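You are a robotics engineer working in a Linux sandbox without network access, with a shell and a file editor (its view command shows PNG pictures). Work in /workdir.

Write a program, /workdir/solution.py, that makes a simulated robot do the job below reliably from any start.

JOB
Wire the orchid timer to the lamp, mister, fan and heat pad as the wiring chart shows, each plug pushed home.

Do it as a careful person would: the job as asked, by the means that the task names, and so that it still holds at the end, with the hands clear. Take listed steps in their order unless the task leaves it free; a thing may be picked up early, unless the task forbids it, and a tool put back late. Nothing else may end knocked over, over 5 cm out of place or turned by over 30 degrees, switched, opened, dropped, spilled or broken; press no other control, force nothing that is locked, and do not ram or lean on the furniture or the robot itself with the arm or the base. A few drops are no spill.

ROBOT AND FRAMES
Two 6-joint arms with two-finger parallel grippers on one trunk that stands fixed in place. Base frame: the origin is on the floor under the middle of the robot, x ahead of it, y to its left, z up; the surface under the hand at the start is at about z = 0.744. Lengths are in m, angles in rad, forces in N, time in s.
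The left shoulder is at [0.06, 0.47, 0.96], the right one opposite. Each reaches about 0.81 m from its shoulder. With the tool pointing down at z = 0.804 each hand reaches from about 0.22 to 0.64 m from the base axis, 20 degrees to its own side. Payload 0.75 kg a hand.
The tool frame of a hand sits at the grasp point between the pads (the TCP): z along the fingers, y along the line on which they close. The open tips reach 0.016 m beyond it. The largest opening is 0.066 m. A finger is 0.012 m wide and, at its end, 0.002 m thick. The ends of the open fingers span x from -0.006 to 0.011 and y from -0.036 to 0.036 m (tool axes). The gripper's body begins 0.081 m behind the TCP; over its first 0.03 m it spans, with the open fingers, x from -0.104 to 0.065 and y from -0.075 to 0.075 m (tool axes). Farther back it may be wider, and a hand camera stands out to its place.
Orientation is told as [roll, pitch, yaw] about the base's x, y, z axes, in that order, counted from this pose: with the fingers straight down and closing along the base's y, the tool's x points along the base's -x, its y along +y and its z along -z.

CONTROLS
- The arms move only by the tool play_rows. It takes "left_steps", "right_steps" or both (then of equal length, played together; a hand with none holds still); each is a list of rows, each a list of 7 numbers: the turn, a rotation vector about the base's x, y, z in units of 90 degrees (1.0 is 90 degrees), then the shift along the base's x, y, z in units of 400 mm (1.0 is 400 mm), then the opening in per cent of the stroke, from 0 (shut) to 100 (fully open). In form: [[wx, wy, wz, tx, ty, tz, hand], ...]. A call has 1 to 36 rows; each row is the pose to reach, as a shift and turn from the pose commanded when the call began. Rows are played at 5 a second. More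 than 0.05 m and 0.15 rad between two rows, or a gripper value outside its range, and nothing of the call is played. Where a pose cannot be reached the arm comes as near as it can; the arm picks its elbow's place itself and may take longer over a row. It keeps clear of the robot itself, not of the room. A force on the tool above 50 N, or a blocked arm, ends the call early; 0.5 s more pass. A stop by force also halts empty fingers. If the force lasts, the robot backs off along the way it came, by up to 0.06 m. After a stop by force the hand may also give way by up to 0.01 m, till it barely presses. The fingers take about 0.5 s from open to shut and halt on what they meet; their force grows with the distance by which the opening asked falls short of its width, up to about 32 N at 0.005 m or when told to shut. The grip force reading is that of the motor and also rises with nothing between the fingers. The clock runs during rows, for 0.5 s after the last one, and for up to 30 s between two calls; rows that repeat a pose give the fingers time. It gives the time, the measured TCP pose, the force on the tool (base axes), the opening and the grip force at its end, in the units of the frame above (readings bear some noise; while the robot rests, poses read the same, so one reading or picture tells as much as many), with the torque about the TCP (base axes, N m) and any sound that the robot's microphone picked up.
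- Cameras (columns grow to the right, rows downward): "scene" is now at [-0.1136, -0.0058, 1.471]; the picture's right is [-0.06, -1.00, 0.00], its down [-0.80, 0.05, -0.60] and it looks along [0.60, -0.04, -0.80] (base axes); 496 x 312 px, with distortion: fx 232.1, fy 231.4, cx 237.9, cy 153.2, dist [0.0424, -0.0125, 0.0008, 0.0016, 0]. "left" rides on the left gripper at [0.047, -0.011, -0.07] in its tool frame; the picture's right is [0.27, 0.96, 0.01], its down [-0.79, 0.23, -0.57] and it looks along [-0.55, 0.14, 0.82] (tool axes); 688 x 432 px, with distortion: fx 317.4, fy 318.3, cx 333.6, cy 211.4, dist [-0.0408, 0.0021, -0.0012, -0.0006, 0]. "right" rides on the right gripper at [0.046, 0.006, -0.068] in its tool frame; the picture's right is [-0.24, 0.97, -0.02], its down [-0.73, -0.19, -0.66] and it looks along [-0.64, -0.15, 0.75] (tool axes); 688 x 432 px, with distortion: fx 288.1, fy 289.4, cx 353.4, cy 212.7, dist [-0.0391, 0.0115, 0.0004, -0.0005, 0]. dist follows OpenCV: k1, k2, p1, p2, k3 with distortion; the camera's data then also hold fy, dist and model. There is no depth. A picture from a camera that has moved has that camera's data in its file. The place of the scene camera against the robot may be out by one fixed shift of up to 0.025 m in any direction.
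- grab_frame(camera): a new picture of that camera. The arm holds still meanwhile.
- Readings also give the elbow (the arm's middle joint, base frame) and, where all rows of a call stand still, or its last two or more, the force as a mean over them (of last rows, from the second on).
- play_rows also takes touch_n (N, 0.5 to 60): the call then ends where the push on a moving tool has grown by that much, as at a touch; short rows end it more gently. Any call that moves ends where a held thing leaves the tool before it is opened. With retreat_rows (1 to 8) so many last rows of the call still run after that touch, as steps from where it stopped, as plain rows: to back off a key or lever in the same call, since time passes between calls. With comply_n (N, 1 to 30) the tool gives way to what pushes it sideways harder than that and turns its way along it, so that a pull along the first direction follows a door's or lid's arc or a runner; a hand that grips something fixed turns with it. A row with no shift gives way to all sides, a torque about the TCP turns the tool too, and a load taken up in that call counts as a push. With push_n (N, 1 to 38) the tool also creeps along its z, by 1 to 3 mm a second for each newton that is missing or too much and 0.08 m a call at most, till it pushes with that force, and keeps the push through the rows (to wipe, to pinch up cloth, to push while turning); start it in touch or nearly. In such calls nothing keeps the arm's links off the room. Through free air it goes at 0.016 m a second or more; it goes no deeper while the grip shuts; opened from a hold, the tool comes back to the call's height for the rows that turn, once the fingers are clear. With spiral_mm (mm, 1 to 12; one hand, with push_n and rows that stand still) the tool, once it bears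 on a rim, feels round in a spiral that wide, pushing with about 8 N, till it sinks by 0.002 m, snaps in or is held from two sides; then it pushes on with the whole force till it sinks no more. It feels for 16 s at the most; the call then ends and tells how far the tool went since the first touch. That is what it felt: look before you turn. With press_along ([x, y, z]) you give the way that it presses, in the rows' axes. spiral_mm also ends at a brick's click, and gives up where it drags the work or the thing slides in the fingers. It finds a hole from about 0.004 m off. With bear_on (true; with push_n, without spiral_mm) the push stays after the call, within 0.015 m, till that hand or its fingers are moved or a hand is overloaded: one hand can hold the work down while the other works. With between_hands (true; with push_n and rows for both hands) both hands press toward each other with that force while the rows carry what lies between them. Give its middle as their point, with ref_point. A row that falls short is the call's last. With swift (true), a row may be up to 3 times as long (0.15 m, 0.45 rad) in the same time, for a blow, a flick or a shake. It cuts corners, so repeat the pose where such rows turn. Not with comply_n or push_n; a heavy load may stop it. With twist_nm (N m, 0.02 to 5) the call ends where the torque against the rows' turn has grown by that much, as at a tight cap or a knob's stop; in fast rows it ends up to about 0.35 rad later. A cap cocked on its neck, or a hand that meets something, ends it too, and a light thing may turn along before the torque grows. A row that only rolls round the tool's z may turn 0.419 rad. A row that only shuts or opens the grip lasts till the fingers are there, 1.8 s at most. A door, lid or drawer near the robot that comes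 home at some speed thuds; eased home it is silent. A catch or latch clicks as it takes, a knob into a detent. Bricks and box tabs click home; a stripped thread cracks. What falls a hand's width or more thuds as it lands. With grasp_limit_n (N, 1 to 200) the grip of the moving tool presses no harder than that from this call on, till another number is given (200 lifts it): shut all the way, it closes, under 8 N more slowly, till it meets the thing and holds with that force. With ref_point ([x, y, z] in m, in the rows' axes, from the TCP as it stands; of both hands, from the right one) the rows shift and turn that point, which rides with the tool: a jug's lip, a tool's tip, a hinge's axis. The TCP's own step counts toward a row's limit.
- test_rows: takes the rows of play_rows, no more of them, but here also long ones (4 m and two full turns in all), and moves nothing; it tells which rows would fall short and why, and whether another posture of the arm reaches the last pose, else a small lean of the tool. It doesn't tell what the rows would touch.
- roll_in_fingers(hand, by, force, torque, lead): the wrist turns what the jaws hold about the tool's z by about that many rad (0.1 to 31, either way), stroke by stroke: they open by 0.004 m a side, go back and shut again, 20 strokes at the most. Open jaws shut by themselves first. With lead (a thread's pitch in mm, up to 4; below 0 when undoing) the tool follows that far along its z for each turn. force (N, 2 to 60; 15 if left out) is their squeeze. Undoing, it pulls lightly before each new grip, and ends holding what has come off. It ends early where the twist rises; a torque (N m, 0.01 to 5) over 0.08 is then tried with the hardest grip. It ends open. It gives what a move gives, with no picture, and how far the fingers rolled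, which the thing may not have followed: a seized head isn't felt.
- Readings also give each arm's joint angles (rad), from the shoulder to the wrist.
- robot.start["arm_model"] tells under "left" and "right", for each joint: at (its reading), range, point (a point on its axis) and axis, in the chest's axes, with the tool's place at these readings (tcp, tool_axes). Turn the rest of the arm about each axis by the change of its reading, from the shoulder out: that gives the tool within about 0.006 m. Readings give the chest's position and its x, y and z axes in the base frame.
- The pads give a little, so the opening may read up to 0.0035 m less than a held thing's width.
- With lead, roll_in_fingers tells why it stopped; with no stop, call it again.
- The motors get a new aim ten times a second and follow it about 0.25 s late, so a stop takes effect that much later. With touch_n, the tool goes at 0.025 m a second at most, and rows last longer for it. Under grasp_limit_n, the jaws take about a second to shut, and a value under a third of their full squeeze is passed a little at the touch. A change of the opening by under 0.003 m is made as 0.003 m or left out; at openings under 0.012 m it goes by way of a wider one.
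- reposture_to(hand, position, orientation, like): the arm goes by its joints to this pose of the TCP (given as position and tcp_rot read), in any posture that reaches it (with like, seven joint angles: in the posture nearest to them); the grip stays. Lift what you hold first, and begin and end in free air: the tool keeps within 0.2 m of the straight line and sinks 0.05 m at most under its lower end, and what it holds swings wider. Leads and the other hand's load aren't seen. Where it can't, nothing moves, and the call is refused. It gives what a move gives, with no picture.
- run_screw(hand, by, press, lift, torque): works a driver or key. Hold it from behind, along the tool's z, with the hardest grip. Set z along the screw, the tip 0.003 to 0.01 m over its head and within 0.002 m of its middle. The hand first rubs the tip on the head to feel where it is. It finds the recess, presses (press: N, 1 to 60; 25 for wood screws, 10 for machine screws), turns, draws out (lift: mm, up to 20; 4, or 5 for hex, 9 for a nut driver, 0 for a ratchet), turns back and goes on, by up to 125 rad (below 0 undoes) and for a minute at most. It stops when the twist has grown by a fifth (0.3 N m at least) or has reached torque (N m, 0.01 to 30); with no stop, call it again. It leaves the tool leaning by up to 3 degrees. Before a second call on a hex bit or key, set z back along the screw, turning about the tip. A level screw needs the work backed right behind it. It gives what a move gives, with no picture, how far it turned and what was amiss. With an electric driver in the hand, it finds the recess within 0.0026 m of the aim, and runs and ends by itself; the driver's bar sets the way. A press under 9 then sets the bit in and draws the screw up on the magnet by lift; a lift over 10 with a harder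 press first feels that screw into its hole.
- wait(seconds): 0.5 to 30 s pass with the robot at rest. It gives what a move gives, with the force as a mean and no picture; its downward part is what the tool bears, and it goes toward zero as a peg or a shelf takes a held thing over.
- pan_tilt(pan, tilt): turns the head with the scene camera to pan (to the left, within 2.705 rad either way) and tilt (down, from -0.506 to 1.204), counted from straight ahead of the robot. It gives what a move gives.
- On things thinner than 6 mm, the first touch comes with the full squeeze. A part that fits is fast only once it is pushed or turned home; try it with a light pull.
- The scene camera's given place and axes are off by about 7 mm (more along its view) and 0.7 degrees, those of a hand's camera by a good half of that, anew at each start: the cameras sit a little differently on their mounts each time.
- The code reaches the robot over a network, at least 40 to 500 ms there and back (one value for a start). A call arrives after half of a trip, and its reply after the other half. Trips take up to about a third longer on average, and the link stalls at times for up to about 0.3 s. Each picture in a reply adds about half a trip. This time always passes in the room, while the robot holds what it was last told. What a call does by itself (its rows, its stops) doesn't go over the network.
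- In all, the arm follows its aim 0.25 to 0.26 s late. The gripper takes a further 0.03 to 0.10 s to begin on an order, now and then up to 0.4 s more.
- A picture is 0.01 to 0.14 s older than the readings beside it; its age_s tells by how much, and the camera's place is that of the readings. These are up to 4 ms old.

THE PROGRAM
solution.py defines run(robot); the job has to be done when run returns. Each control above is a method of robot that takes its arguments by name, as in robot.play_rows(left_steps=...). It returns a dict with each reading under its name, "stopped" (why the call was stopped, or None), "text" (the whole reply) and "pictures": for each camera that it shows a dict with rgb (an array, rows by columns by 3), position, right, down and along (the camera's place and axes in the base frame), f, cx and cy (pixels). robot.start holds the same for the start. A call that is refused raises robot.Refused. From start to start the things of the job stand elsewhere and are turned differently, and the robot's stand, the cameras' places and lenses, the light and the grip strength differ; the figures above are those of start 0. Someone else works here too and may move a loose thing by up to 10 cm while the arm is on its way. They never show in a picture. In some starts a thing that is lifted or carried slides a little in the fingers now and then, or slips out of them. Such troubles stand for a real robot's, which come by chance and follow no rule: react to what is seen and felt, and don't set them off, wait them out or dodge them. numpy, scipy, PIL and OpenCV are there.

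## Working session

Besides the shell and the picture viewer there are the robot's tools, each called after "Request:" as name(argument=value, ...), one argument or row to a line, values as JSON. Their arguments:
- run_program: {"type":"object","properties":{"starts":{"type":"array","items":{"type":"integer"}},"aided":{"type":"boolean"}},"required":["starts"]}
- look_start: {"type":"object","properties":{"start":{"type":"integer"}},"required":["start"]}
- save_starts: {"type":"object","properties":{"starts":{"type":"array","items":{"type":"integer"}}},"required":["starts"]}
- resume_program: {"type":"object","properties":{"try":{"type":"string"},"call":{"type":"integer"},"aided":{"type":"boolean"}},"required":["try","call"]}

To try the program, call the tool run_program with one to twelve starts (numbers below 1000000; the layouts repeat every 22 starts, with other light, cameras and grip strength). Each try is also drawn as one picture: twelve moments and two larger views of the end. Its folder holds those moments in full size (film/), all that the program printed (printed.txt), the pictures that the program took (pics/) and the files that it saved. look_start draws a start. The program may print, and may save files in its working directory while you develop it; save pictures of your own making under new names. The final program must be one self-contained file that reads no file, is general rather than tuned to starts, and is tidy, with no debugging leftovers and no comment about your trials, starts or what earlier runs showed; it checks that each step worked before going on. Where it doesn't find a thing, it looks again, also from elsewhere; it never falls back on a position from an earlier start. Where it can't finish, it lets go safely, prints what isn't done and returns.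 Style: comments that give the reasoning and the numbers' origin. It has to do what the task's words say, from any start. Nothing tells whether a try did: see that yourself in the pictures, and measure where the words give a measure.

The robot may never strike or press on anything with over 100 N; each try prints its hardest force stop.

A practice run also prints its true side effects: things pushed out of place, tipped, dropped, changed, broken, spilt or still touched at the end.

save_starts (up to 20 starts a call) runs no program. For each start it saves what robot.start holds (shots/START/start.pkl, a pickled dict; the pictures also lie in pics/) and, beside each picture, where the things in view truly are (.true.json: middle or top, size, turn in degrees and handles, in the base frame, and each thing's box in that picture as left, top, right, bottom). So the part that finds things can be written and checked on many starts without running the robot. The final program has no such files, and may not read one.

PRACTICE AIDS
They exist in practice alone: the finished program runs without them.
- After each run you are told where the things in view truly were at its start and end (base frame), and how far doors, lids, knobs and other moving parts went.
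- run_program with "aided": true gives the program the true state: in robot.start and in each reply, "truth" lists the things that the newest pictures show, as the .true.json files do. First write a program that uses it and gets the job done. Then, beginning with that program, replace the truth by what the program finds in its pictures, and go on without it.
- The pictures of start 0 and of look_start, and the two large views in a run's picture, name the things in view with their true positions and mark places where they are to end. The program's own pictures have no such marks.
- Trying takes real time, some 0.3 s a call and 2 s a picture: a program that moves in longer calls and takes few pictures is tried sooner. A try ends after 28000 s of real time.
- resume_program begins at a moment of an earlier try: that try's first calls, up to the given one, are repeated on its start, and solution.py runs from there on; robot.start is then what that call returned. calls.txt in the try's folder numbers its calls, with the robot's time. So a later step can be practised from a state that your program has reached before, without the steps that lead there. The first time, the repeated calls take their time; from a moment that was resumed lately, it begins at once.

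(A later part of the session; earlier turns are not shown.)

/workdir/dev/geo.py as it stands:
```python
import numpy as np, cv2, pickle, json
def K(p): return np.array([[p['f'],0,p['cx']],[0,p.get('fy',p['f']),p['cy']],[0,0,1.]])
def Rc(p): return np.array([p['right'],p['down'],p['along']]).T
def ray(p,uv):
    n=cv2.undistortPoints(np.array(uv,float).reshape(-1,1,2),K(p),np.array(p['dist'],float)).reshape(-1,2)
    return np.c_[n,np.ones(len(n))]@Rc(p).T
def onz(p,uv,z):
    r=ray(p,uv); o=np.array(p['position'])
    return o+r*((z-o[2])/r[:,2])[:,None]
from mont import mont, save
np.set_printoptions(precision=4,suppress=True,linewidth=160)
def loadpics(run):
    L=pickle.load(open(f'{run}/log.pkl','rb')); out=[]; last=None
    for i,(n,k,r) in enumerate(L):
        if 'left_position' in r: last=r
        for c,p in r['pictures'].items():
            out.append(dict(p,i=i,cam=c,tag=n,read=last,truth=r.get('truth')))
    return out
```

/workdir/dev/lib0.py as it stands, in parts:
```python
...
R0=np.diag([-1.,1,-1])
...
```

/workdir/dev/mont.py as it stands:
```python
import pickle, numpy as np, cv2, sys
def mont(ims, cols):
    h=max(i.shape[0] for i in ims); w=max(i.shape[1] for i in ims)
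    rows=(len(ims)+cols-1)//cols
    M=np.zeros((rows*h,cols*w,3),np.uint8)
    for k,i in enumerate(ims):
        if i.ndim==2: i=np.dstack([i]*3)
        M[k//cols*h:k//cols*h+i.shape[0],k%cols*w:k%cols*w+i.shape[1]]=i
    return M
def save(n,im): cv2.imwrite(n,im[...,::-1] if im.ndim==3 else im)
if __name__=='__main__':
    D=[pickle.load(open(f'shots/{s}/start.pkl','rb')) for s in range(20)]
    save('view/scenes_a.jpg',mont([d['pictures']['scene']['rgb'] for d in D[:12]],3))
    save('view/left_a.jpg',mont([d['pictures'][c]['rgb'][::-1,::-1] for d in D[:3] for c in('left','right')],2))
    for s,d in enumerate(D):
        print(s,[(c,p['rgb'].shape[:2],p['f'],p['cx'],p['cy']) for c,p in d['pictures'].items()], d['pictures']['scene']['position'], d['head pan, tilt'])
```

View /workdir/view/a.jpg

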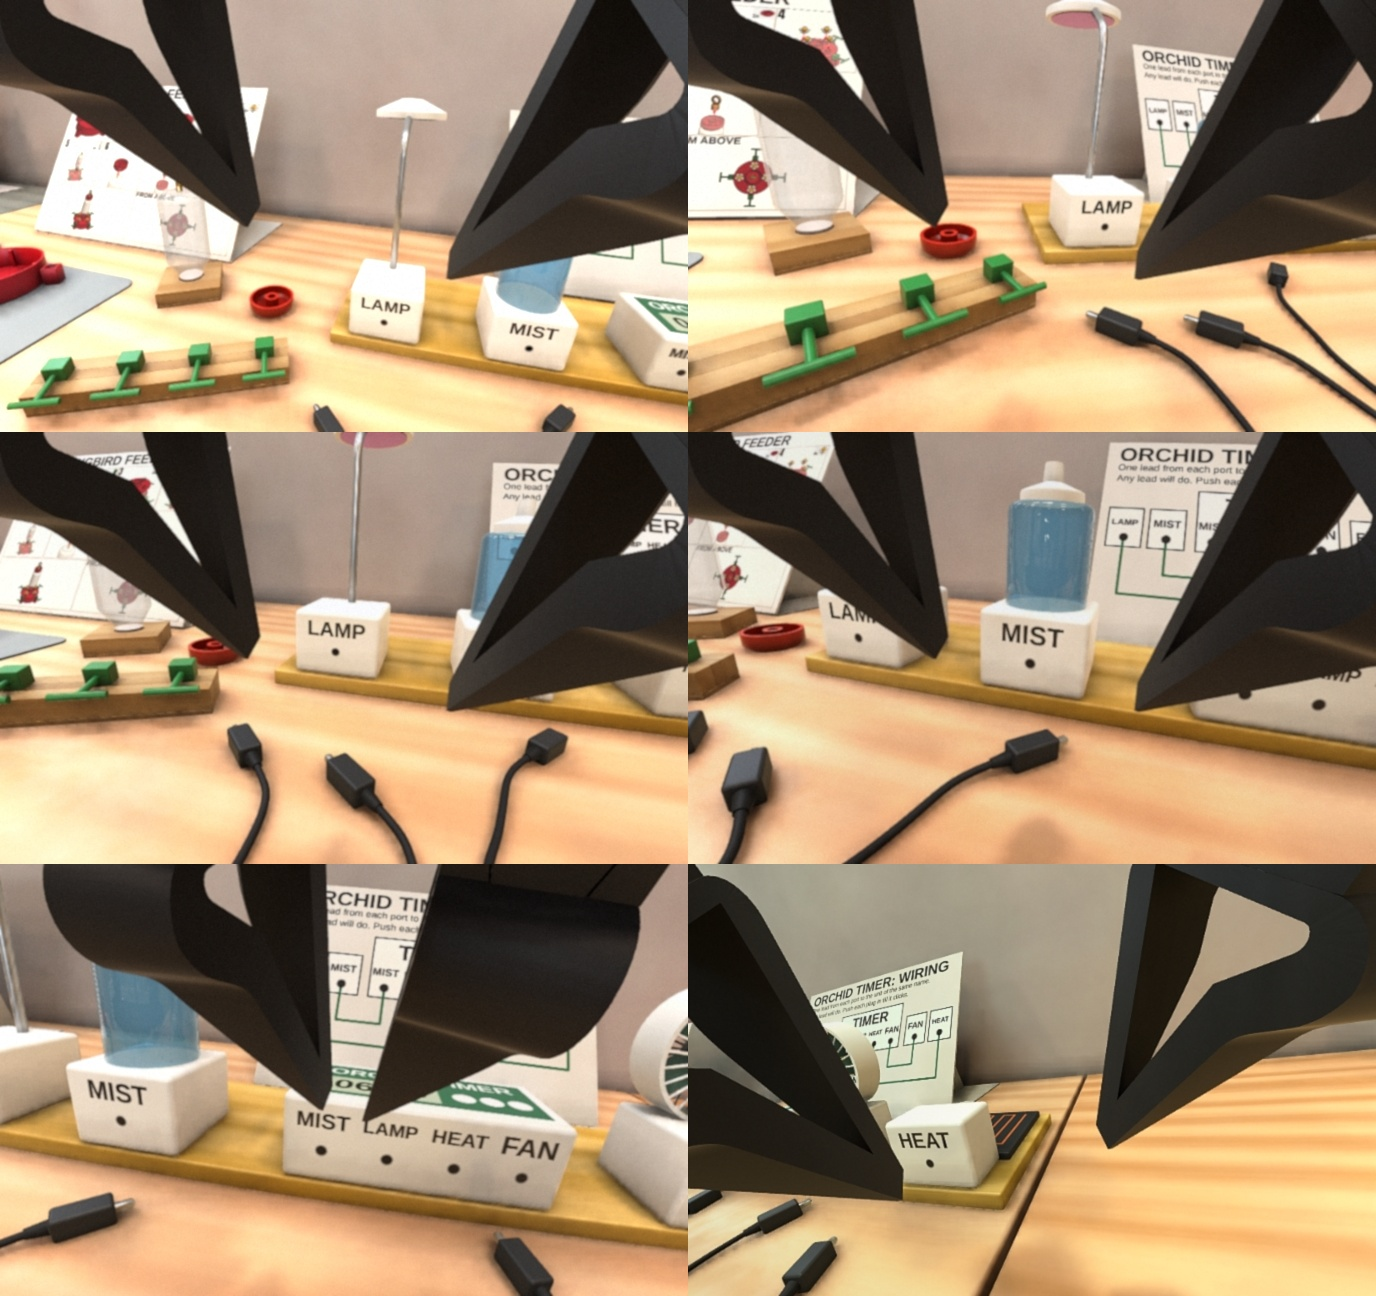

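```bash
cd /workdir && python3 -c "
import sys,os; sys.path.insert(0,'dev')
from geo import *
from lib0 import *
S=sorted(int(s) for s in os.listdir('shots'))
A=[]
for s in S:
    d=pickle.load(open(f'shots/{s}/start.pkl','rb'))
    for h in('left','right'):
        R=Rot.from_euler('xyz',d[h+'_tcp_rot']).as_matrix()@R0; p=d['pictures'][h]
        c=R.T@(p['position']-d[h+'_position']); a=R.T@p['along']; r=R.T@p['right']
        A.append([*c,*a,*r,p['f']])
        m=d['arm_model'][h]; P=np.array(m['point'])
        if s<3: print(np.linalg.norm(P[3]-P[1]),np.linalg.norm(P[5]-P[3]),np.array(m['tool_axes'])@(m['tcp']-P[5]),np.arctan2(np.hypot(*(P[3]-P[1])[:2]),(P[3]-P[1])[2])-m['at'][1],np.arctan2(np.hypot(*(P[5]-P[3])[:2]),(P[5]-P[3])[2])-m['at'][1]-m['at'][3],P[1],d['chest position'])
A=np.array(A); print(A.min(0));print(A.mean(0));print(A.max(0));print(A.std(0)); print(A[np.argsort(A[:,1])][::4])
print(np.array([[*pickle.load(open(f'shots/{s}/start.pkl','rb'))['left_position'],*pickle.load(open(f'shots/{s}/start.pkl','rb'))['right_position']] for s in S[:24]]))
"

```

```text
0.30586614719514155 0.29993996065879586 [ 0.     -0.0001  0.1997] 0.19596889846083287 0.00018212581736209987 [0.06 0.47 0.  ] [-0.0, 0.0002, 0.96]
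0.3058752360031783 0.30002463232208115 [0.0001 0.     0.1998] 0.1959167700178956 -4.191306647571835e-05 [ 0.06 -0.47  0.  ] [-0.0, 0.0002, 0.96]
0.30581852461876796 0.2999436780463959 [ 0.0001 -0.      0.1997] 0.19612969141453526 -0.00012530148885558923 [0.06 0.47 0.  ] [0.0, -0.0, 0.96]
0.30582645405523706 0.29992257334185435 [0.0001 0.0001 0.1997] 0.19620630468154804 9.708909179950709e-05 [ 0.06 -0.47  0.  ] [0.0, -0.0, 0.96]
0.3058308355937968 0.3000198826744654 [ 0.0001 -0.      0.1998] 0.19591696303547296 -0.00020870201495948315 [0.06 0.47 0.  ] [0.0001, -0.0, 0.9599]
0.3058941483585457 0.2999712319539992 [0.0001 0.     0.1998] 0.1959093256488242 -8.047718880166421e-05 [ 0.06 -0.47  0.  ] [0.0001, -0.0, 0.9599]
[  0.0445  -0.0182  -0.073   -0.6461  -0.2336   0.7477  -0.3519   0.9357  -0.1043 243.7   ]
[  0.0514   0.0001  -0.0702  -0.578   -0.0021   0.7999  -0.0044   0.9639  -0.0029 297.205 ]
[  0.0567   0.0194  -0.067   -0.4903   0.2316   0.8505   0.3527   0.9898   0.0876 349.8   ]
[ 0.0032  0.0127  0.0017  0.0372  0.1545  0.0281  0.2621  0.0137  0.0435 24.6468]
[[  0.051   -0.0182  -0.0698  -0.5374   0.1275   0.8336   0.1799   0.9831  -0.0345 258.4   ]
 [  0.056   -0.0175  -0.071   -0.5823   0.1143   0.8049   0.2371   0.9709   0.0337 308.2   ]
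 [  0.0493  -0.0142  -0.0683  -0.4903   0.1908   0.8505   0.3527   0.9357  -0.0065 303.6   ]
 [  0.0556  -0.0134  -0.0726  -0.5528   0.0793   0.8294   0.2268   0.9723   0.0582 302.8   ]
 [  0.0483  -0.0122  -0.0683  -0.5462   0.1111   0.8302   0.3136   0.9462   0.0797 300.5   ]
 [  0.0567  -0.0116  -0.0716  -0.5613   0.1446   0.8148   0.2756   0.9611   0.0192 281.3   ]
 [  0.053   -0.011   -0.0721  -0.6312   0.1864   0.7529   0.2979   0.9544   0.0134 341.4   ]
 [  0.0553  -0.0103  -0.0718  -0.5265   0.1127   0.8427   0.256    0.9662   0.0308 270.6   ]
 [  0.0551  -0.0095  -0.0716  -0.5868   0.1657   0.7925   0.2382   0.9709  -0.0267 282.1   ]
 [  0.0499  -0.0078  -0.0701  -0.5956   0.1772   0.7836   0.3264   0.9446   0.0346 321.7   ]
 [  0.0464   0.0051  -0.0683  -0.6434  -0.1439   0.7518  -0.2407   0.9704  -0.0202 288.1   ]
 [  0.0497   0.0081  -0.0675  -0.5704  -0.1502   0.8075  -0.2028   0.9784   0.0387 319.4   ]
 [  0.0502   0.0093  -0.0703  -0.5538  -0.2043   0.8072  -0.2873   0.9568   0.045  345.7   ]
 [  0.0504   0.0097  -0.0693  -0.6426  -0.1424   0.7529  -0.2088   0.9779   0.0067 282.3   ]
 [  0.0498   0.0104  -0.0682  -0.5231  -0.199    0.8287  -0.3431   0.9392   0.0089 304.7   ]
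 [  0.0535   0.0123  -0.0673  -0.6158  -0.1391   0.7756  -0.2732   0.9609  -0.0447 310.8   ]
 [  0.0559   0.0137  -0.0716  -0.6114  -0.095    0.7856  -0.2412   0.9679  -0.0706 305.7   ]
 [  0.0446   0.0153  -0.068   -0.5648  -0.0919   0.82    -0.2263   0.9729  -0.0467 286.7   ]
 [  0.0494   0.0157  -0.0726  -0.568   -0.1412   0.8108  -0.2237   0.9746   0.013  309.1   ]
 [  0.0508   0.017   -0.0676  -0.5936  -0.1131   0.7967  -0.2476   0.9677  -0.047  328.4   ]]
[[ 0.3499  0.0367  1.0134  0.3219 -0.2668  1.0729]
 [ 0.3262  0.135   1.0428  0.273  -0.0931  1.0536]
 [ 0.3339  0.1143  0.9773  0.3221 -0.1435  1.0124]
 [ 0.3317  0.314   1.0098  0.352  -0.01    0.981 ]
 [ 0.3444  0.0753  1.0313  0.3588 -0.2126  1.0471]
 [ 0.3476  0.2766  1.0178  0.3502 -0.0315  0.9912]
 [ 0.347   0.0611  1.0225  0.4597 -0.3595  1.0324]
 [ 0.3346  0.1125  0.9867  0.3684 -0.1949  1.0165]
 [ 0.3602  0.2109  1.061   0.2726 -0.0909  1.0579]
 [ 0.3788  0.1747  0.9791  0.2655 -0.112   1.0821]
 [ 0.3185  0.1531  1.0568  0.26   -0.1254  1.083 ]
 [ 0.3208  0.1478  1.0418  0.3341 -0.1113  1.0252]
 [ 0.3736  0.1858  0.9815  0.3109 -0.1679  1.0923]
 [ 0.3351  0.1094  1.023   0.3284 -0.1273  0.9914]
 [ 0.2816  0.0624  1.0582  0.3567 -0.2165  1.0511]
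 [ 0.2592  0.1289  1.0933  0.3306 -0.1215  1.0512]
 [ 0.3397  0.0949  0.9911  0.2996 -0.1873  1.0835]
 [ 0.2684  0.1071  1.0789  0.3682 -0.1942  0.9916]
 [ 0.3307  0.1199  0.9785  0.3287 -0.128   1.0567]
 [ 0.2852  0.041   1.0495  0.432  -0.2655  1.02  ]
 [ 0.3253  0.1361  0.9877  0.3281 -0.128   0.9874]
 [ 0.3512  0.2251  1.0059  0.2791 -0.0714  1.0703]
 [ 0.3511  0.0176  0.9865  0.3285 -0.2587  1.1177]
 [ 0.39    0.1471  0.9787  0.3333 -0.1142  1.0164]]
```

```bash
cd /workdir && cat > dev/kin.py <<'E'
import numpy as np, pickle
from scipy.spatial.transform import Rotation as Rot
R0=np.diag([-1.,1,-1])
UPPER,FORE,HAND,CRANK=0.3059,0.300,0.1997,0.196
SIDE={'left':1,'right':-1}
LIM=np.array([[-3.05,3.05],[-1.81,1.22],[0.035,3.1],[-3.05,3.05],[-1.83,2.19],[-3.05,3.05]])
def rx(a): c,s=np.cos(a),np.sin(a); return np.array([[1,0,0],[0,c,-s],[0,s,c]])
def ry(a): c,s=np.cos(a),np.sin(a); return np.array([[c,0,s],[0,1,0],[-s,0,c]])
def rz(a): c,s=np.cos(a),np.sin(a); return np.array([[c,-s,0],[s,c,0],[0,0,1]])
def shoulder(h): return np.array([.06,.47*SIDE[h],.96])
def fk(h,q,full=False):
    s=-SIDE[h]
    A=rz(s*q[0]); e=shoulder(h)+A@ry(q[1]+CRANK)[:,2]*UPPER
    B=A@ry(q[1]+q[2]); w=e+B[:,2]*FORE
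    C=B@rz(s*q[3]); D=C@ry(q[4]); R=D@rz(s*q[5])
    p=w+R[:,2]*HAND
    if full: return p,R,np.array([shoulder(h),shoulder(h),e,w,w,w]),np.array([[0,0,s],A[:,1],A[:,1],s*B[:,2],C[:,1],s*R[:,2]])
    return p,R
def ik(h,p,R):
    s=-SIDE[h]
    w=np.array(p)-R[:,2]*HAND-shoulder(h); d=np.linalg.norm(w)
    if d>UPPER+FORE-1e-4: return None
    a=np.arctan2(w[1],w[0]); el=np.arctan2(np.hypot(w[0],w[1]),w[2])
    u=el-np.arccos((UPPER**2+d*d-FORE**2)/(2*UPPER*d)); f=el+np.arccos((FORE**2+d*d-UPPER**2)/(2*FORE*d))
    M=(rz(a)@ry(f)).T@R
    return np.array([s*a,u-CRANK,f-u+CRANK,s*np.arctan2(M[1,2],M[0,2]),np.arccos(np.clip(M[2,2],-1,1)),s*np.arctan2(M[2,1],-M[2,0])])
def ori(tilt,yaw=0,lean=0): return rz(np.radians(yaw))@rx(np.radians(-lean))@ry(np.radians(-tilt))@R0
def q6(r,h): return np.delete(np.array(r[h+'_joint angles']),2)
def pose(r,h): return np.array(r[h+'_position']),Rot.from_euler('xyz',r[h+'_tcp_rot']).as_matrix()@R0
class Bot:
    def __init__(s,robot):
        s.r=robot; s.last=robot.start; s.log=[('start',{},robot.start)]
        s.g={h:min(100,round(robot.start[h+'_width']/.066*100)) for h in SIDE}
        s.cmd={h:pose(robot.start,h) for h in SIDE}
    def call(s,name,tag='',**k):
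        r=getattr(s.r,name)(**k); s.log.append((name+':'+tag,k,r))
        if 'left_position' in r: s.last=r
        return r
    def pose(s,h): return pose(s.last,h)
    def play(s,h,poses,g=None,tag='',**k):
        if g is not None: s.g[h]=g
        p0,Ra=s.cmd[h]
        rows=[[*(Rot.from_matrix(R@Ra.T).as_rotvec()/(np.pi/2)),*((p-p0)/.4),s.g[h]] for p,R in poses]
        r=s.call('play_rows',tag,**{h+'_steps':np.array(rows).tolist()},**k)
        s.cmd[h]=poses[-1]
        ex=[l for l in r['text'].split('\n') if not l.startswith(('left_','right_','chest','head','time')) and 'allow a turn' not in l]
        if ex: print(len(s.log)-1,ex)
        if 'now the measured' in r['text'] or 'out of reach' in r['text']: s.cmd[h]=s.pose(h)
        r['cmd']=dict(s.cmd)
        return r
    def goq(s,h,p,R,hold=1,**k):
        qa=ik(h,*s.cmd[h]); qb=ik(h,p,R)
        if qb is None or qb[4]<.25 or qb[4]>2.1 or qb[2]<.7 or qb[1]>1.15 or abs(qb[5])>2.9 or abs(qb[3])>2.2: return None
        for n in range(1,36):
            P=[fk(h,qa+(qb-qa)*t) for t in np.linspace(0,1,n+1)]
            if abs(qb-qa).max()/n<.2 and all(np.linalg.norm(a[0]-b[0])<.035 and Rot.from_matrix(a[1]@b[1].T).magnitude()<.13 for a,b in zip(P,P[1:])): break
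        return s.play(h,P[1:]+P[-1:]*hold,**k)
    def line(s,h,p,R=None,step=.02,hold=1,**k):
        p0,Ra=s.cmd[h]; R=Ra if R is None else R; w=Rot.from_matrix(R@Ra.T).as_rotvec(); d=np.array(p)-p0
        n=max(1,int(np.ceil(max(np.linalg.norm(d)/step,np.linalg.norm(w)/.1))))
        return s.play(h,[(p0+d*t,Rot.from_rotvec(w*t).as_matrix()@Ra) for t in list(np.arange(1,n+1)/n)+[1]*hold],**k)
    def pic(s,c,tag=''): return s.call('grab_frame',tag,camera=c)
    def save(s): pickle.dump(s.log,open('log.pkl','wb'))
E
python3 -c "
import sys; sys.path.insert(0,'dev')
from geo import *
from kin import *
L=pickle.load(open('runs/004_start0/log.pkl','rb'))
for n,k,r in L[:30:4]:
  if 'left_position' in r:
    for h in SIDE:
        p,R=fk(h,q6(r,h)); p2,R2=pose(r,h); print(h,p-p2,Rot.from_matrix(R@R2.T).as_rotvec(),ik(h,p2,R2)-q6(r,h))
"
cat dev/kin.py > solution.py; cat >> solution.py <<'E'
def run(robot):
    b=Bot(robot); rng=np.random.default_rng(0)
    try:
        for h in SIDE: b.goq(h,[.30,.45*SIDE[h],1.05],ori(0))
        b.pic('scene')
        for h in SIDE:
            s=SIDE[h]; n=0
            while n<36:
                y=(.22-.27*n/36) if h=='left' else (-.45+.42*n/36)
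                p=[rng.uniform(.3,.41),y+rng.uniform(-.03,.03),rng.uniform(.85,1.0)]
                R=ori(rng.uniform(-5,30),rng.uniform(-25,25),rng.uniform(-25,25))
                if b.goq(h,p,R,tag='rand') is None: continue
                b.pic(h); n+=1
            b.goq(h,[.42,.08 if h=='left' else -.2,.87],ori(20,0,20*s))
            for ax in range(3):
                for d in [1]*8+[-1]*12+[1]*4:
                    b.line(h,b.cmd[h][0]+np.eye(3)[ax]*d*.002,hold=0,tag='step%d'%ax)
            for i in range(4): b.call('wait','w',seconds=2)
            b.goq(h,[.30,.45*SIDE[h],1.05],ori(0))
    finally: b.save()
E
```

```text
left [-0.0001  0.0003  0.0001] [ 0.0007  0.002  -0.0019] [ 0.0006  0.0001  0.0001 -0.0013 -0.0018  0.0023]
right [ 0.0001  0.0001 -0.0003] [ 0.0016  0.0022 -0.0001] [ 0.0014 -0.0009 -0.0001 -0.0026  0.0002  0.0013]
left [-0.     -0.      0.0003] [-0.0002 -0.0009 -0.0007] [ 0.      0.001  -0.0003  0.0031  0.0003 -0.0024]
right [ 0.0001 -0.0003  0.0002] [-0.0012 -0.0002 -0.0001] [ 0.0004 -0.0002  0.0009  0.0012 -0.0007  0.0002]
left [ 0.0005 -0.0001  0.0005] [ 0.0003 -0.0002  0.0013] [ 0.0005 -0.0006  0.003  -0.0011 -0.0024  0.0014]
right [ 0.0001 -0.0003  0.0002] [-0.0012 -0.0002 -0.0001] [ 0.0004 -0.0002  0.0009  0.0012 -0.0007  0.0002]
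left [ 0.0001  0.0004 -0.0008] [0.0021 0.0014 0.0003] [ 0.0006 -0.0029  0.0037 -0.0011 -0.0027  0.0021]
right [ 0.0001 -0.0003  0.0001] [-0.0012 -0.0002 -0.0001] [ 0.0004 -0.0003  0.0005  0.0012 -0.0003  0.0002]
left [ 0.0001  0.0002 -0.0009] [0.002  0.0018 0.0008] [ 0.0004 -0.006   0.0099 -0.002  -0.0058  0.0033]
right [ 0.0001 -0.0003  0.0001] [-0.0012 -0.0002 -0.0001] [ 0.0004 -0.0003  0.0005  0.0012 -0.0003  0.0002]
left [ 0.0003 -0.     -0.0001] [-0.0008  0.0009 -0.0005] [ 0.0008 -0.0006  0.0012 -0.0016  0.0004  0.0013]
right [ 0.0001 -0.0003  0.0001] [-0.0012 -0.0002 -0.0001] [ 0.0004 -0.0003  0.0005  0.0012 -0.0003  0.0002]
left [-0.0001 -0.0001  0.    ] [-0.0008  0.0011 -0.0016] [ 0.0002 -0.0005  0.0005 -0.001  -0.0009  0.0019]
right [ 0.0001 -0.0002  0.0001] [-0.0011 -0.0002 -0.0001] [-0.     -0.0003  0.0006  0.0012 -0.0003 -0.0002]
left [-0.0002  0.0001 -0.0003] [-0.0004  0.001  -0.0016] [ 0.0006 -0.0001 -0.0011 -0.0005  0.0003  0.0022]
right [-0.      0.      0.0002] [-0.0001  0.      0.0007] [ 0.      0.0006  0.0003  0.0016 -0.0006 -0.0011]
```

Request:
run_program(
  starts=[0,22],
  aided=true,
)

```text
start 0: the program ran to its end; ended at 342 s after 303 calls; force stops 0; side effects: none; picture: runs/005_start0/film.png
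truly, at the start (base frame, m): black lead middle [0.334, 0.166, 0.747]; barrel plug middle [0.449, 0.222, 0.751], turned 131.0 degrees; barrel plug middle [0.431, 0.158, 0.751], turned 132.0 degrees; black lead middle [0.359, 0.048, 0.747]; barrel plug middle [0.478, 0.04, 0.751], turned 39.0 degrees; barrel plug middle [0.415, -0.078, 0.751], turned 21.0 degrees; black lead middle [0.345, -0.236, 0.747]; barrel plug middle [0.467, -0.181, 0.751], turned 100.0 degrees; barrel plug middle [0.449, -0.316, 0.751], turned 62.0 degrees; black lead middle [0.259, -0.412, 0.747]; barrel plug middle [0.283, -0.286, 0.751], turned 139.0 degrees; barrel plug middle [0.407, -0.399, 0.751], turned 101.0 degrees; perch middle [0.488, 0.286, 0.763], turned -70.0 degrees; perch middle [0.469, 0.337, 0.763], turned -70.0 degrees; perch block middle [0.473, 0.368, 0.754], turned -70.0 degrees; perch middle [0.45, 0.388, 0.763], turned -70.0 degrees
truly, at the end (base frame, m): black lead middle [0.334, 0.166, 0.747]; barrel plug middle [0.449, 0.222, 0.751], turned 131.0 degrees; barrel plug middle [0.431, 0.158, 0.751], turned 132.0 degrees; black lead middle [0.359, 0.048, 0.747]; barrel plug middle [0.478, 0.04, 0.751], turned 39.0 degrees; barrel plug middle [0.415, -0.078, 0.751], turned 21.0 degrees; black lead middle [0.345, -0.236, 0.747]; barrel plug middle [0.467, -0.181, 0.751], turned 100.0 degrees; barrel plug middle [0.449, -0.316, 0.751], turned 62.0 degrees; black lead middle [0.259, -0.412, 0.747]; barrel plug middle [0.283, -0.286, 0.751], turned 139.0 degrees; barrel plug middle [0.407, -0.399, 0.751], turned 101.0 degrees; perch middle [0.432, 0.44, 0.763], turned -70.0 degrees; perch middle [0.45, 0.388, 0.763], turned -70.0 degrees; perch middle [0.469,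 0.337, 0.763], turned -70.0 degrees; perch block middle [0.473, 0.368, 0.754], turned -70.0 degrees

start 22: the program ran to its end; ended at 395 s after 303 calls; force stops 0; side effects: none; picture: runs/005_start22/film.png
truly, at the start (base frame, m): black lead middle [0.332, 0.163, 0.747]; barrel plug middle [0.449, 0.222, 0.751], turned 132.0 degrees; barrel plug middle [0.422, 0.157, 0.751], turned 140.0 degrees; black lead middle [0.36, 0.049, 0.747]; barrel plug middle [0.477, 0.04, 0.751], turned 37.0 degrees; barrel plug middle [0.415, -0.078, 0.751], turned 21.0 degrees; black lead middle [0.344, -0.232, 0.747]; barrel plug middle [0.466, -0.181, 0.751], turned 98.0 degrees; barrel plug middle [0.445, -0.315, 0.751], turned 57.0 degrees; black lead middle [0.258, -0.413, 0.747]; barrel plug middle [0.282, -0.289, 0.751], turned 137.0 degrees; barrel plug middle [0.408, -0.4, 0.751], turned 100.0 degrees; perch middle [0.488, 0.286, 0.763], turned -70.0 degrees; perch middle [0.469, 0.337, 0.763], turned -70.0 degrees; perch block middle [0.473, 0.368, 0.754], turned -70.0 degrees; perch middle [0.45, 0.388, 0.763], turned -70.0 degrees
truly, at the end (base frame, m): black lead middle [0.332, 0.163, 0.747]; barrel plug middle [0.449, 0.222, 0.751], turned 132.0 degrees; barrel plug middle [0.422, 0.157, 0.751], turned 140.0 degrees; black lead middle [0.36, 0.049, 0.747]; barrel plug middle [0.477, 0.04, 0.751], turned 37.0 degrees; barrel plug middle [0.415, -0.078, 0.751], turned 21.0 degrees; black lead middle [0.344, -0.232, 0.747]; barrel plug middle [0.466, -0.181, 0.751], turned 98.0 degrees; barrel plug middle [0.445, -0.315, 0.751], turned 57.0 degrees; black lead middle [0.258, -0.413, 0.747]; barrel plug middle [0.282, -0.289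, 0.751], turned 137.0 degrees; barrel plug middle [0.408, -0.4, 0.751], turned 100.0 degrees; perch middle [0.432, 0.44, 0.763], turned -70.0 degrees; perch middle [0.45, 0.388, 0.763], turned -70.0 degrees; perch middle [0.469, 0.337, 0.763], turned -70.0 degrees; perch block middle [0.473, 0.368, 0.754], turned -70.0 degrees
```

```bash
cd /workdir; df -h . | tail -1; python3 -c "import matplotlib; print(matplotlib.__version__)"; python3 -c "
import sys; sys.path.insert(0,'dev')
from geo import *
from kin import *
np.set_printoptions(precision=1,suppress=True,linewidth=160)
L=pickle.load(open('runs/005_start0/log.pkl','rb'))
c=0
for n,k,r in L:
    if 'left_steps' in k and 'rand' in n:
        c+=1
        if c>14: continue
    if 'left_steps' in k and ('step0' in n or 'step2' in n or 'rand' in n):
        p,R=pose(r,'left'); pc,Rc_=r['cmd']['left']
        print(n[10:],(p-pc)*1e3,(ik('left',p,R)-ik('left',pc,Rc_))*1e3,r['left_ft_force'])
    if 'wait' in n: print(r['left_position'],r['right_position'])
print(L[6][2]['truth'])
"

```

```text
/dev/vda        252G  1.7G   80G   3% /
rand [-0.8  2.3  9.5] [ -4.6 -31.4  10.9  -1.1   5.9  -3.4] [2.4, -0.6, 3.3]
rand [-2.9  3.6  5. ] [ -0.6 -29.4  23.    2.2  -8.3 -18. ] [-4.2, 7.6, -0.9]
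rand [-3.9  2.3  4.1] [  4.7 -19.1  14.5  -6.2   2.5   6.5] [-7.7, 6.7, -1.2]
rand [-1.1  3.   0.2] [-3.4 -3.1  3.4 -2.4  9.6  4.4] [7.3, -7.0, -3.4]
rand [-2.5  1.9 -6. ] [-0.7  3.3 11.8  7.6 -1.2 -9.1] [1.3, -0.6, -4.9]
rand [-4.4  5.3  4.5] [ -0.9 -30.   29.7   3.   -5.8 -10.7] [-4.4, 6.7, 0.8]
rand [-1.5  0.3 -5.1] [ 2.1 10.2  3.8  0.6  3.3 -9. ] [0.0, -2.3, -4.5]
rand [-0.5  3.1 -1.7] [ -8.7  -1.    3.6  22.2   4.3 -23.6] [6.9, -8.0, -2.0]
rand [-0.8  2.9  5.6] [  1.9 -21.3  11.8  -8.9  -1.1  -8.3] [-5.7, 7.8, -2.0]
rand [-0.7  0.4  8.1] [ -4.8 -21.7  -1.4  16.7   3.4 -17.9] [1.3, -1.8, 3.2]
rand [-3.5  2.4 -2.7] [ 1.8 -2.6 13.5  3.8 -3.5 -2.6] [6.5, -7.3, -3.4]
rand [-1.7 -0.1  0.5] [ 1.2 -3.5  3.4  5.3  1.6  0.7] [6.2, -6.9, -2.5]
rand [-1.7  1.2 -0.9] [-2.5 -1.8  4.3 10.4  5.4 -9.1] [6.6, -6.2, -1.6]
rand [-2.7  4.1  2.5] [ -2.4 -20.8  23.    1.3  -7.9  -1.8] [-6.4, 6.7, -3.0]
step0 [-4.9  2.8 -7.7] [ 1.8  3.6 18.5  7.3 -7.  -7.8] [3.5, -3.3, -3.5]
step0 [-5.8  3.9 -8.2] [  1.6   0.6  25.7   6.9 -11.2  -7.5] [0.0, 0.2, -4.4]
step0 [-6.2  4.  -7.1] [  1.5  -3.   27.9   9.5 -11.5  -9.9] [-2.7, 1.7, -4.2]
step0 [-6.3  3.8 -5. ] [  1.7  -7.7  29.1  10.2 -11.3 -11.1] [-3.0, 2.9, -2.8]
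step0 [-5.6  3.  -2.4] [  2.  -10.9  26.2   9.  -10.   -9.4] [-4.7, 4.0, -1.5]
step0 [-5.3  3.1 -0.6] [  1.5 -14.9  27.2   8.6 -10.5  -8.5] [-5.6, 4.9, -0.8]
step0 [-5.9  3.   0.5] [  2.  -18.3  29.4  10.6 -10.8  -9.8] [-5.7, 6.1, -0.1]
step0 [-5.2  2.7  2.4] [  1.1 -20.6  27.   12.1  -9.  -10.5] [-7.1, 6.6, 0.7]
step0 [-3.2  2.6  2.5] [ -2.  -16.7  19.8  15.2  -5.8 -16. ] [0.2, 0.6, 1.0]
step0 [-1.4  2.8  2.1] [ -5.  -12.9  14.8  17.2  -4.8 -19.5] [3.9, -3.7, 1.2]
step0 [-0.5  2.6  1.3] [ -5.6  -8.9  10.4  15.4  -2.9 -18.6] [3.7, -4.3, 1.3]
step0 [-1.9  2.7 -1.9] [ -3.5  -4.9  14.6  13.6  -6.9 -13.9] [5.0, -5.8, -1.0]
step0 [-1.   3.1 -3.4] [ -5.6  -0.2  11.2  15.8  -4.8 -17.8] [5.4, -6.4, -1.3]
step0 [-1.8  2.8 -5.3] [ -3.4   3.4  11.   12.   -4.6 -13.9] [7.9, -7.0, -2.6]
step0 [-1.9  3.6 -7.2] [ -4.    6.4  11.9  10.5  -4.1 -12.3] [7.6, -7.5, -3.0]
step0 [-1.9  3.8 -7. ] [ -4.9   6.3  10.6  14.4  -1.  -16.6] [7.1, -9.1, -3.2]
step0 [-1.9  3.9 -7.2] [ -5.4   6.   12.6  16.2  -4.3 -17.8] [7.6, -8.9, -3.0]
step0 [-1.1  4.6 -7.6] [ -7.5   7.3  11.5  16.8  -3.1 -21. ] [7.9, -8.3, -3.0]
step0 [-1.4  4.  -7.7] [ -6.4   7.6  11.8  17.3  -5.3 -19.6] [8.0, -7.7, -2.8]
step0 [-1.6  4.  -6.9] [ -5.1   5.8  12.1  12.2  -4.  -14.7] [7.5, -8.0, -3.8]
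step0 [-3.7  4.  -7. ] [-1.5  2.1 18.7  8.3 -6.6 -7.9] [6.2, -6.5, -3.5]
step0 [-5.7  4.1 -7. ] [ 1.4 -1.8 25.4  7.  -9.3 -5.9] [0.7, -3.3, -3.5]
step0 [-6.2  4.1 -5.9] [  1.2  -5.3  27.6  11.5  -9.7 -11.8] [-2.3, 1.9, -3.6]
step0 [-6.1  4.1 -4.3] [ 1.5 -8.9 28.4  8.9 -9.5 -8.4] [-3.1, 2.7, -2.3]
step2 [-3.   0.9 -2.1] [ 1.2 -3.3 13.   9.  -8.1 -9.1] [3.2, -4.2, -1.4]
step2 [-3.6  1.4 -4.4] [  1.6  -0.3  15.6   7.4 -10.1  -6.4] [2.9, -5.5, -3.5]
step2 [-4.   1.7 -6.6] [  1.4   3.   17.7   9.5 -12.8  -9.3] [5.0, -6.8, -3.8]
step2 [-4.8  2.7 -8.8] [  0.9   5.2  20.3  11.3 -11.5 -11.5] [5.2, -5.5, -4.8]
step2 [ -5.6   3.6 -11. ] [ 1.8  7.8 22.1  6.7 -9.2 -7.6] [1.9, -2.6, -5.2]
step2 [ -6.    4.  -11.3] [  1.2   6.9  24.2  10.   -9.4 -10.1] [1.8, -2.8, -5.9]
step2 [ -6.3   4.4 -11.6] [  1.1   5.9  27.1   9.8 -11.2 -10. ] [1.8, -1.3, -5.8]
step2 [ -6.8   4.8 -11.9] [  2.    5.   29.1   6.7 -10.7  -6.6] [0.3, -1.0, -4.9]
step2 [-6.3  5.3 -9.9] [ 0.3  1.7 27.1  8.7 -5.4 -9.9] [0.6, -1.3, -4.3]
step2 [-5.8  4.9 -7.4] [ -0.2  -2.2  25.4  10.5  -4.2 -12. ] [1.3, -1.4, -3.0]
step2 [-5.1  3.9 -5.3] [  0.5  -3.7  21.2   8.8  -2.6 -10.2] [-0.1, 0.8, -1.3]
step2 [-4.5  3.4 -2.7] [ -0.6  -7.6  19.6  13.1  -2.2 -15.8] [1.2, -1.5, -0.4]
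step2 [-3.8  2.3 -0.4] [ -0.  -10.7  18.9  11.9  -6.7 -14.5] [2.6, -3.5, -0.1]
step2 [-2.9  1.3  2.6] [ -0.  -13.9  14.7  12.4  -4.9 -14.5] [3.5, -3.5, 2.0]
step2 [-2.7  0.9  4.9] [  0.5 -17.6  12.9  11.   -2.1 -12.8] [1.9, -1.7, 2.2]
step2 [-2.5  0.9  6.4] [ -0.3 -21.2  14.9  13.7  -4.8 -16.8] [1.6, -0.9, 3.4]
step2 [-2.1  0.4  7.7] [  0.6 -22.3  12.4   9.6  -3.  -11.6] [0.1, -0.7, 3.4]
step2 [-2.4  0.8  7.1] [ -0.1 -22.1  13.7  13.   -2.7 -15.3] [0.7, 0.8, 3.4]
step2 [-1.9  0.1  7.9] [  0.1 -22.3  12.3  12.6  -4.5 -14.7] [1.6, 0.0, 3.8]
step2 [-1.8  0.   7.9] [  0.1 -22.   11.7  12.8  -4.3 -14.9] [1.3, -1.9, 5.1]
step2 [-1.9  0.   5.9] [  0.3 -18.6  13.8  11.8  -9.7 -13.7] [0.7, -0.1, 1.5]
step2 [-2.7  0.8  3.5] [  0.1 -15.5  15.6  13.5  -8.5 -15.3] [0.0, 0.4, 0.9]
step2 [-3.1  1.3  1.2] [ -0.1 -12.3  18.2  13.5 -11.6 -14.6] [0.6, -1.1, -0.6]
step2 [-3.5  2.1 -1.5] [  0.2  -7.7  18.2   9.9  -8.9 -10.8] [1.0, -1.8, -0.8]
[0.4164, 0.0821, 0.8685] [0.3012, -0.4496, 1.0505]
[0.4164, 0.0821, 0.8685] [0.3012, -0.4496, 1.0505]
[0.4164, 0.0821, 0.8685] [0.3012, -0.4496, 1.0505]
[0.4164, 0.0821, 0.8685] [0.3011, -0.4496, 1.0505]
[0.3017, 0.4501, 1.0561] [0.4167, -0.2033, 0.8624]
[0.3017, 0.4501, 1.0561] [0.4167, -0.2033, 0.8624]
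[0.3017, 0.4501, 1.0561] [0.4167, -0.2033, 0.8624]
[0.3017, 0.4501, 1.0561] [0.4167, -0.2033, 0.8624]
[{'name': 'black lead', 'centre': [0.334, 0.166, 0.747], 'corners': [[0.267, 0.195, 0.746], [0.262, 0.142, 0.746], [0.415, 0.144, 0.751], [0.434, 0.208, 0.751]], 'top_z': 0.751}, {'name': 'barrel plug', 'centre': [0.449, 0.222, 0.751], 'size': [0.013, 0.013, 0.046], 'yaw': 131.0, 'tilt': 90, 'foot_top_z': [0.744, 0.757]}, {'name': 'barrel plug', 'centre': [0.431, 0.158, 0.751], 'size': [0.013, 0.013, 0.046], 'yaw': 132.0, 'tilt': 90, 'foot_top_z': [0.744, 0.757]}, {'name': 'black lead', 'centre': [0.359, 0.048, 0.747], 'corners': [[0.289, 0.052, 0.746], [0.407, -0.058, 0.751], [0.465, 0.056, 0.751], [0.315, 0.106, 0.746]], 'top_z': 0.751}, {'name': 'barrel plug', 'centre': [0.478, 0.04, 0.751], 'size': [0.013, 0.013, 0.046], 'yaw': 39.0, 'tilt': 90, 'foot_top_z': [0.744, 0.757]}, {'name': 'barrel plug', 'centre': [0.415, -0.078, 0.751], 'size': [0.013, 0.013, 0.046], 'yaw': 21.0, 'tilt': 90, 'foot_top_z': [0.744, 0.757]}, {'name': 'black lead', 'centre': [0.345, -0.236, 0.747], 'corners': [[0.273, -0.256, 0.746], [0.431, -0.306, 0.751], [0.447, -0.185, 0.751], [0.285, -0.198, 0.746]], 'top_z': 0.751}, {'name': 'barrel plug', 'centre': [0.467, -0.181, 0.751], 'size': [0.013, 0.013, 0.046], 'yaw': 100.0, 'tilt': 90, 'foot_top_z': [0.744, 0.757]}, {'name': 'barrel plug', 'centre': [0.449, -0.316, 0.751], 'size': [0.013, 0.013, 0.046], 'yaw': 62.0, 'tilt': 90, 'foot_top_z': [0.744, 0.757]}, {'name': 'black lead', 'centre': [0.259, -0.412, 0.747], 'corners': [[0.189, -0.441, 0.746], [0.238, -0.476, 0.746], [0.387, -0.403, 0.751], [0.269, -0.302, 0.751]], 'top_z': 0.751}, {'name': 'barrel plug', 'centre': [0.283, -0.286, 0.751], 'size': [0.013, 0.013, 0.046], 'yaw': 139.0, 'tilt':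 90, 'foot_top_z': [0.744, 0.757]}, {'name': 'barrel plug', 'centre': [0.407, -0.399, 0.751], 'size': [0.013, 0.013, 0.046], 'yaw': 101.0, 'tilt': 90, 'foot_top_z': [0.744, 0.757]}, {'name': 'perch', 'centre': [0.488, 0.286, 0.763], 'size': [0.033, 0.04, 0.031], 'yaw': -70.0, 'tilt': 2, 'foot_top_z': [0.747, 0.779]}, {'name': 'perch', 'centre': [0.469, 0.337, 0.763], 'size': [0.033, 0.04, 0.031], 'yaw': -70.0, 'tilt': 2, 'foot_top_z': [0.747, 0.779]}, {'name': 'perch', 'centre': [0.45, 0.388, 0.763], 'size': [0.033, 0.04, 0.031], 'yaw': -70.0, 'tilt': 2, 'foot_top_z': [0.747, 0.779]}, {'name': 'perch block', 'centre': [0.473, 0.368, 0.754], 'size': [0.204, 0.039, 0.02], 'yaw': -70.0, 'tilt': 0, 'foot_top_z': [0.744, 0.764]}]Traceback (most recent call last):
  File "<string>", line 1, in <module>
    import matplotlib; print(matplotlib.__version__)
    ^^^^^^^^^^^^^^^^^
ModuleNotFoundError: No module named 'matplotlib'
```

```bash
cd /workdir && cat > dev/ba.py <<'E'
import sys; sys.path.insert(0,'dev')
from geo import *
from kin import *
import scipy.sparse as sp, scipy.sparse.linalg as spl
run=sys.argv[1]
P=[p for p in loadpics(run) if p['cam']!='scene']
masks={}
for h in SIDE:
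    m=np.percentile([p['rgb'].max(2) for p in P if p['cam']==h],80,axis=0)>95
    masks[h]=cv2.erode(m.astype(np.uint8),np.ones((13,13)))
sift=cv2.SIFT_create(1500,contrastThreshold=.02)
F=[]
for p in P:
    kp,de=sift.detectAndCompute(cv2.cvtColor(p['rgb'],cv2.COLOR_RGB2GRAY),masks[p['cam']])
    uv=np.array([k.pt for k in kp])-.25
    n=cv2.undistortPoints(uv.reshape(-1,1,2),K(p),p['dist']).reshape(-1,2)
    F.append((n,np.sqrt(de/de.sum(1,keepdims=True)),uv))
par={}
def find(a):
    while par.setdefault(a,a)!=a: par[a]=par[par[a]]; a=par[a]
    return a
bf=cv2.BFMatcher()
for i in range(len(P)):
    for j in range(i):
        if np.linalg.norm(P[i]['position']-P[j]['position'])>.25: continue
        m=[a for a,b in bf.knnMatch(F[i][1],F[j][1],2) if a.distance<.75*b.distance]
        if len(m)<15: continue
        a=F[i][0][[x.queryIdx for x in m]]; b=F[j][0][[x.trainIdx for x in m]]
        E,ok=cv2.findEssentialMat(a,b,np.eye(3),cv2.RANSAC,.999,1/300)
        if ok.sum()<12: continue
        for x,o in zip(m,ok.ravel()):
            if o: par[find((i,x.queryIdx))]=find((j,x.trainIdx))
T={}
for a in list(par): T.setdefault(find(a),[]).append(a)
T=[t for t in T.values() if len(t)>=4 and len({i for i,k in t})==len(t)]
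C=np.array([p['position'] for p in P]); R=np.array([Rot.from_matrix(Rc(p)).as_matrix() for p in P]); C0=C.copy(); R0_=R.copy()
def tri(t):
    A=np.zeros((3,3));b=np.zeros(3)
    for i,k in t:
        d=R[i]@np.r_[F[i][0][k],1]; d/=np.linalg.norm(d); M=np.eye(3)-np.outer(d,d)*.995; A+=M; b+=M@(C[i]+d*.35)
    return np.linalg.solve(A,b)
X=np.array([tri(t) for t in T])
ci=np.array([i for t in T for i,k in t]); pi=np.array([n for n,t in enumerate(T) for _ in t]); ob=np.array([F[i][0][k] for t in T for i,k in t])
print(len(T),len(ob),np.bincount(ci))
nc=len(P)
def skew(v):
    S=np.zeros((len(v),3,3)); S[:,0,1]=-v[:,2];S[:,0,2]=v[:,1];S[:,1,2]=-v[:,0]; return S-S.transpose(0,2,1)
for it in range(60):
    d=X[pi]-C[ci]; Y=np.einsum('nji,nj->ni',R[ci],d); Y[:,2]=np.maximum(Y[:,2],.02)
    r=(Y[:,:2]/Y[:,2:]-ob)*300; e=np.linalg.norm(r,axis=1); sc=max(.5,20*.8**it); w=1/np.sqrt(1+(e/sc)**2)/sc
    Jp=np.zeros((len(r),2,3)); Jp[:,0,0]=Jp[:,1,1]=1/Y[:,2]; Jp[:,:,2]=-Y[:,:2]/Y[:,2:]**2; Jp*=300*w[:,None,None]
    JX=Jp@R[ci].transpose(0,2,1); J=np.concatenate([-JX,JX@skew(d),JX],2)
    cols=np.concatenate([ci[:,None]*6+np.arange(6),nc*6+pi[:,None]*3+np.arange(3)],1)
    A=sp.csr_matrix((J.ravel(),(np.repeat(np.arange(2*len(r)),9),np.repeat(cols,2,0).ravel())),shape=(2*len(r),nc*6+len(X)*3))
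    pw=np.r_[np.tile([1/.03**2]*3+[1/.2**2]*3,nc),np.zeros(len(X)*3)]
    pr=np.r_[np.c_[C-C0,Rot.from_matrix(R@R0_.transpose(0,2,1)).as_rotvec()].ravel(),np.zeros(len(X)*3)]
    dx=-spl.spsolve((A.T@A+sp.diags(pw+np.r_[np.zeros(nc*6),np.ones(len(X)*3)*300])).tocsc(),A.T@(r*w[:,None]).ravel()+pw*pr,permc_spec='MMD_AT_PLUS_A')
    dc=dx[:nc*6].reshape(-1,6); C+=dc[:,:3]; R=Rot.from_rotvec(dc[:,3:]).as_matrix()@R; X+=dx[nc*6:].reshape(-1,3)
    if it%15==14: print(it,np.median(e),(e<1).mean(),abs(dc).max())
pickle.dump(dict(C=C,R=R,X=X,ci=ci,pi=pi,ob=ob,e=e),open(run+'/ba.pkl','wb'))
for i in range(0,nc,3):
    print(P[i]['cam'],P[i]['i'],((ci==i)&(e<1)).sum(),((C[i]-C0[i])*1e3).round(1),np.degrees(Rot.from_matrix(R[i]@R0_[i].T).as_rotvec()).round(2))
E
time python3 dev/ba.py runs/005_start0; python3 dev/ba.py runs/005_start22 | head -8
```

```text
965 7245 [151  72  41 117  70  32 145  77  88 141  95 169  40  53  72 112 185  54 158  77  56 189  46  47  64  63  77 185 115 102 158  84  82 105 104  97  86  61  30
  32  21  89  41  86  51 118  72  37  39  62  93 113 107 108 108  50 152 181  50  95 147 192  97 101 167 110 139 148  70 175  68 156 104 166]
14 0.394227366118157 0.7747412008281573 0.005323063258006119
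29 0.31693570774923774 0.7741890959282264 0.0005428445331311145
44 0.3149465524300451 0.7754313319530711 0.0002793568618733939
59 0.31535684498182925 0.7751552795031056 0.00015160830178964442
right 0 129 [5.4 4.3 1.6] [0.95 0.65 0.79]
left 7 97 [-5.8 -5.2 -3.5] [ 4.63  2.02 -3.61]
left 13 109 [-5.5 -3.7 -8.5] [ 5.5  -0.45 -4.07]
left 19 108 [-6.6 -2.2 -7.1] [ 4.99 -0.99 -5.31]
left 25 26 [-6.6 -2.  -5.4] [ 3.72 -0.82 -6.4 ]
left 31 77 [-9.  -1.  -6.8] [ 3.81 -0.69 -5.85]
left 37 132 [-3.2 -1.6 -4.4] [ 4.78  0.31 -3.96]
left 43 150 [-4.1  1.9 -2.7] [ 4.14  0.55 -4.26]
left 49 45 [-4.1 -3.2 -6.8] [ 4.75 -2.18 -5.43]
left 55 153 [-3.4  1.3 -1.6] [ 5.39 -0.17 -3.47]
left 61 124 [-3.8  5.6 -6.6] [ 3.38 -1.96 -5.46]
left 67 77 [-5.2  2.3 -4.9] [ 3.64 -1.47 -5.38]
left 73 64 [-2.8  1.1 -1.7] [ 4.88 -0.47 -4.13]
right 157 24 [6.6 7.5 5.6] [1.02 0.08 0.41]
right 163 31 [5.  4.5 8.2] [ 0.8   0.4  -0.22]
right 169 99 [9.7 4.1 7.2] [ 0.77 -0.1  -0.25]
right 175 25 [4.3 3.  7. ] [0.84 0.61 0.06]
right 181 95 [6.  2.7 5.2] [0.76 0.65 0.19]
right 187 83 [4.  0.9 4. ] [0.64 0.91 0.21]
right 193 156 [4.9 0.9 5.3] [ 0.82  0.5  -0.03]
right 199 118 [ 4.  -0.   3.5] [0.74 1.21 0.53]
right 205 82 [ 1.1 -2.3  4.8] [0.64 1.07 0.15]
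right 211 122 [ 2.3 -2.7  3.8] [0.66 0.94 0.1 ]
right 217 150 [ 1.8 -4.   2.9] [0.54 1.24 0.38]
right 223 81 [ 0.4 -3.9  2.7] [0.63 1.37 0.65]
1289 9471 [135 165  40 193 110  50 194 159 178 185 161 311 122  70  90 127 193  88 244 108 107 320  87  82  98 149 163 298 128 225 182 192 158 205 129 130 235  71  50
  61  26  75  32  98  35  89  64  46  42  74  68 112  77  61 112  58 114 215  60  89 192 212 112  77 192 124 150 122  67 197  68 148 121 149]
14 0.3991386214237961 0.7607433217189314 0.003124918329292525
29 0.3121440360120949 0.7723577235772358 0.000861109818399317
44 0.3090844218959293 0.7719353816914792 0.0006371970825787592
59 0.309123146292956 0.7732024073487488 0.0005110023554773037
right 0 112 [  5.9  17.6 -16.4] [0.21 0.86 1.41]
left 7 141 [-10.9 -30.4   2.3] [ 4.29  1.84 -2.98]
real	1m36.377s
user	1m42.499s
sys	0m1.459s
```

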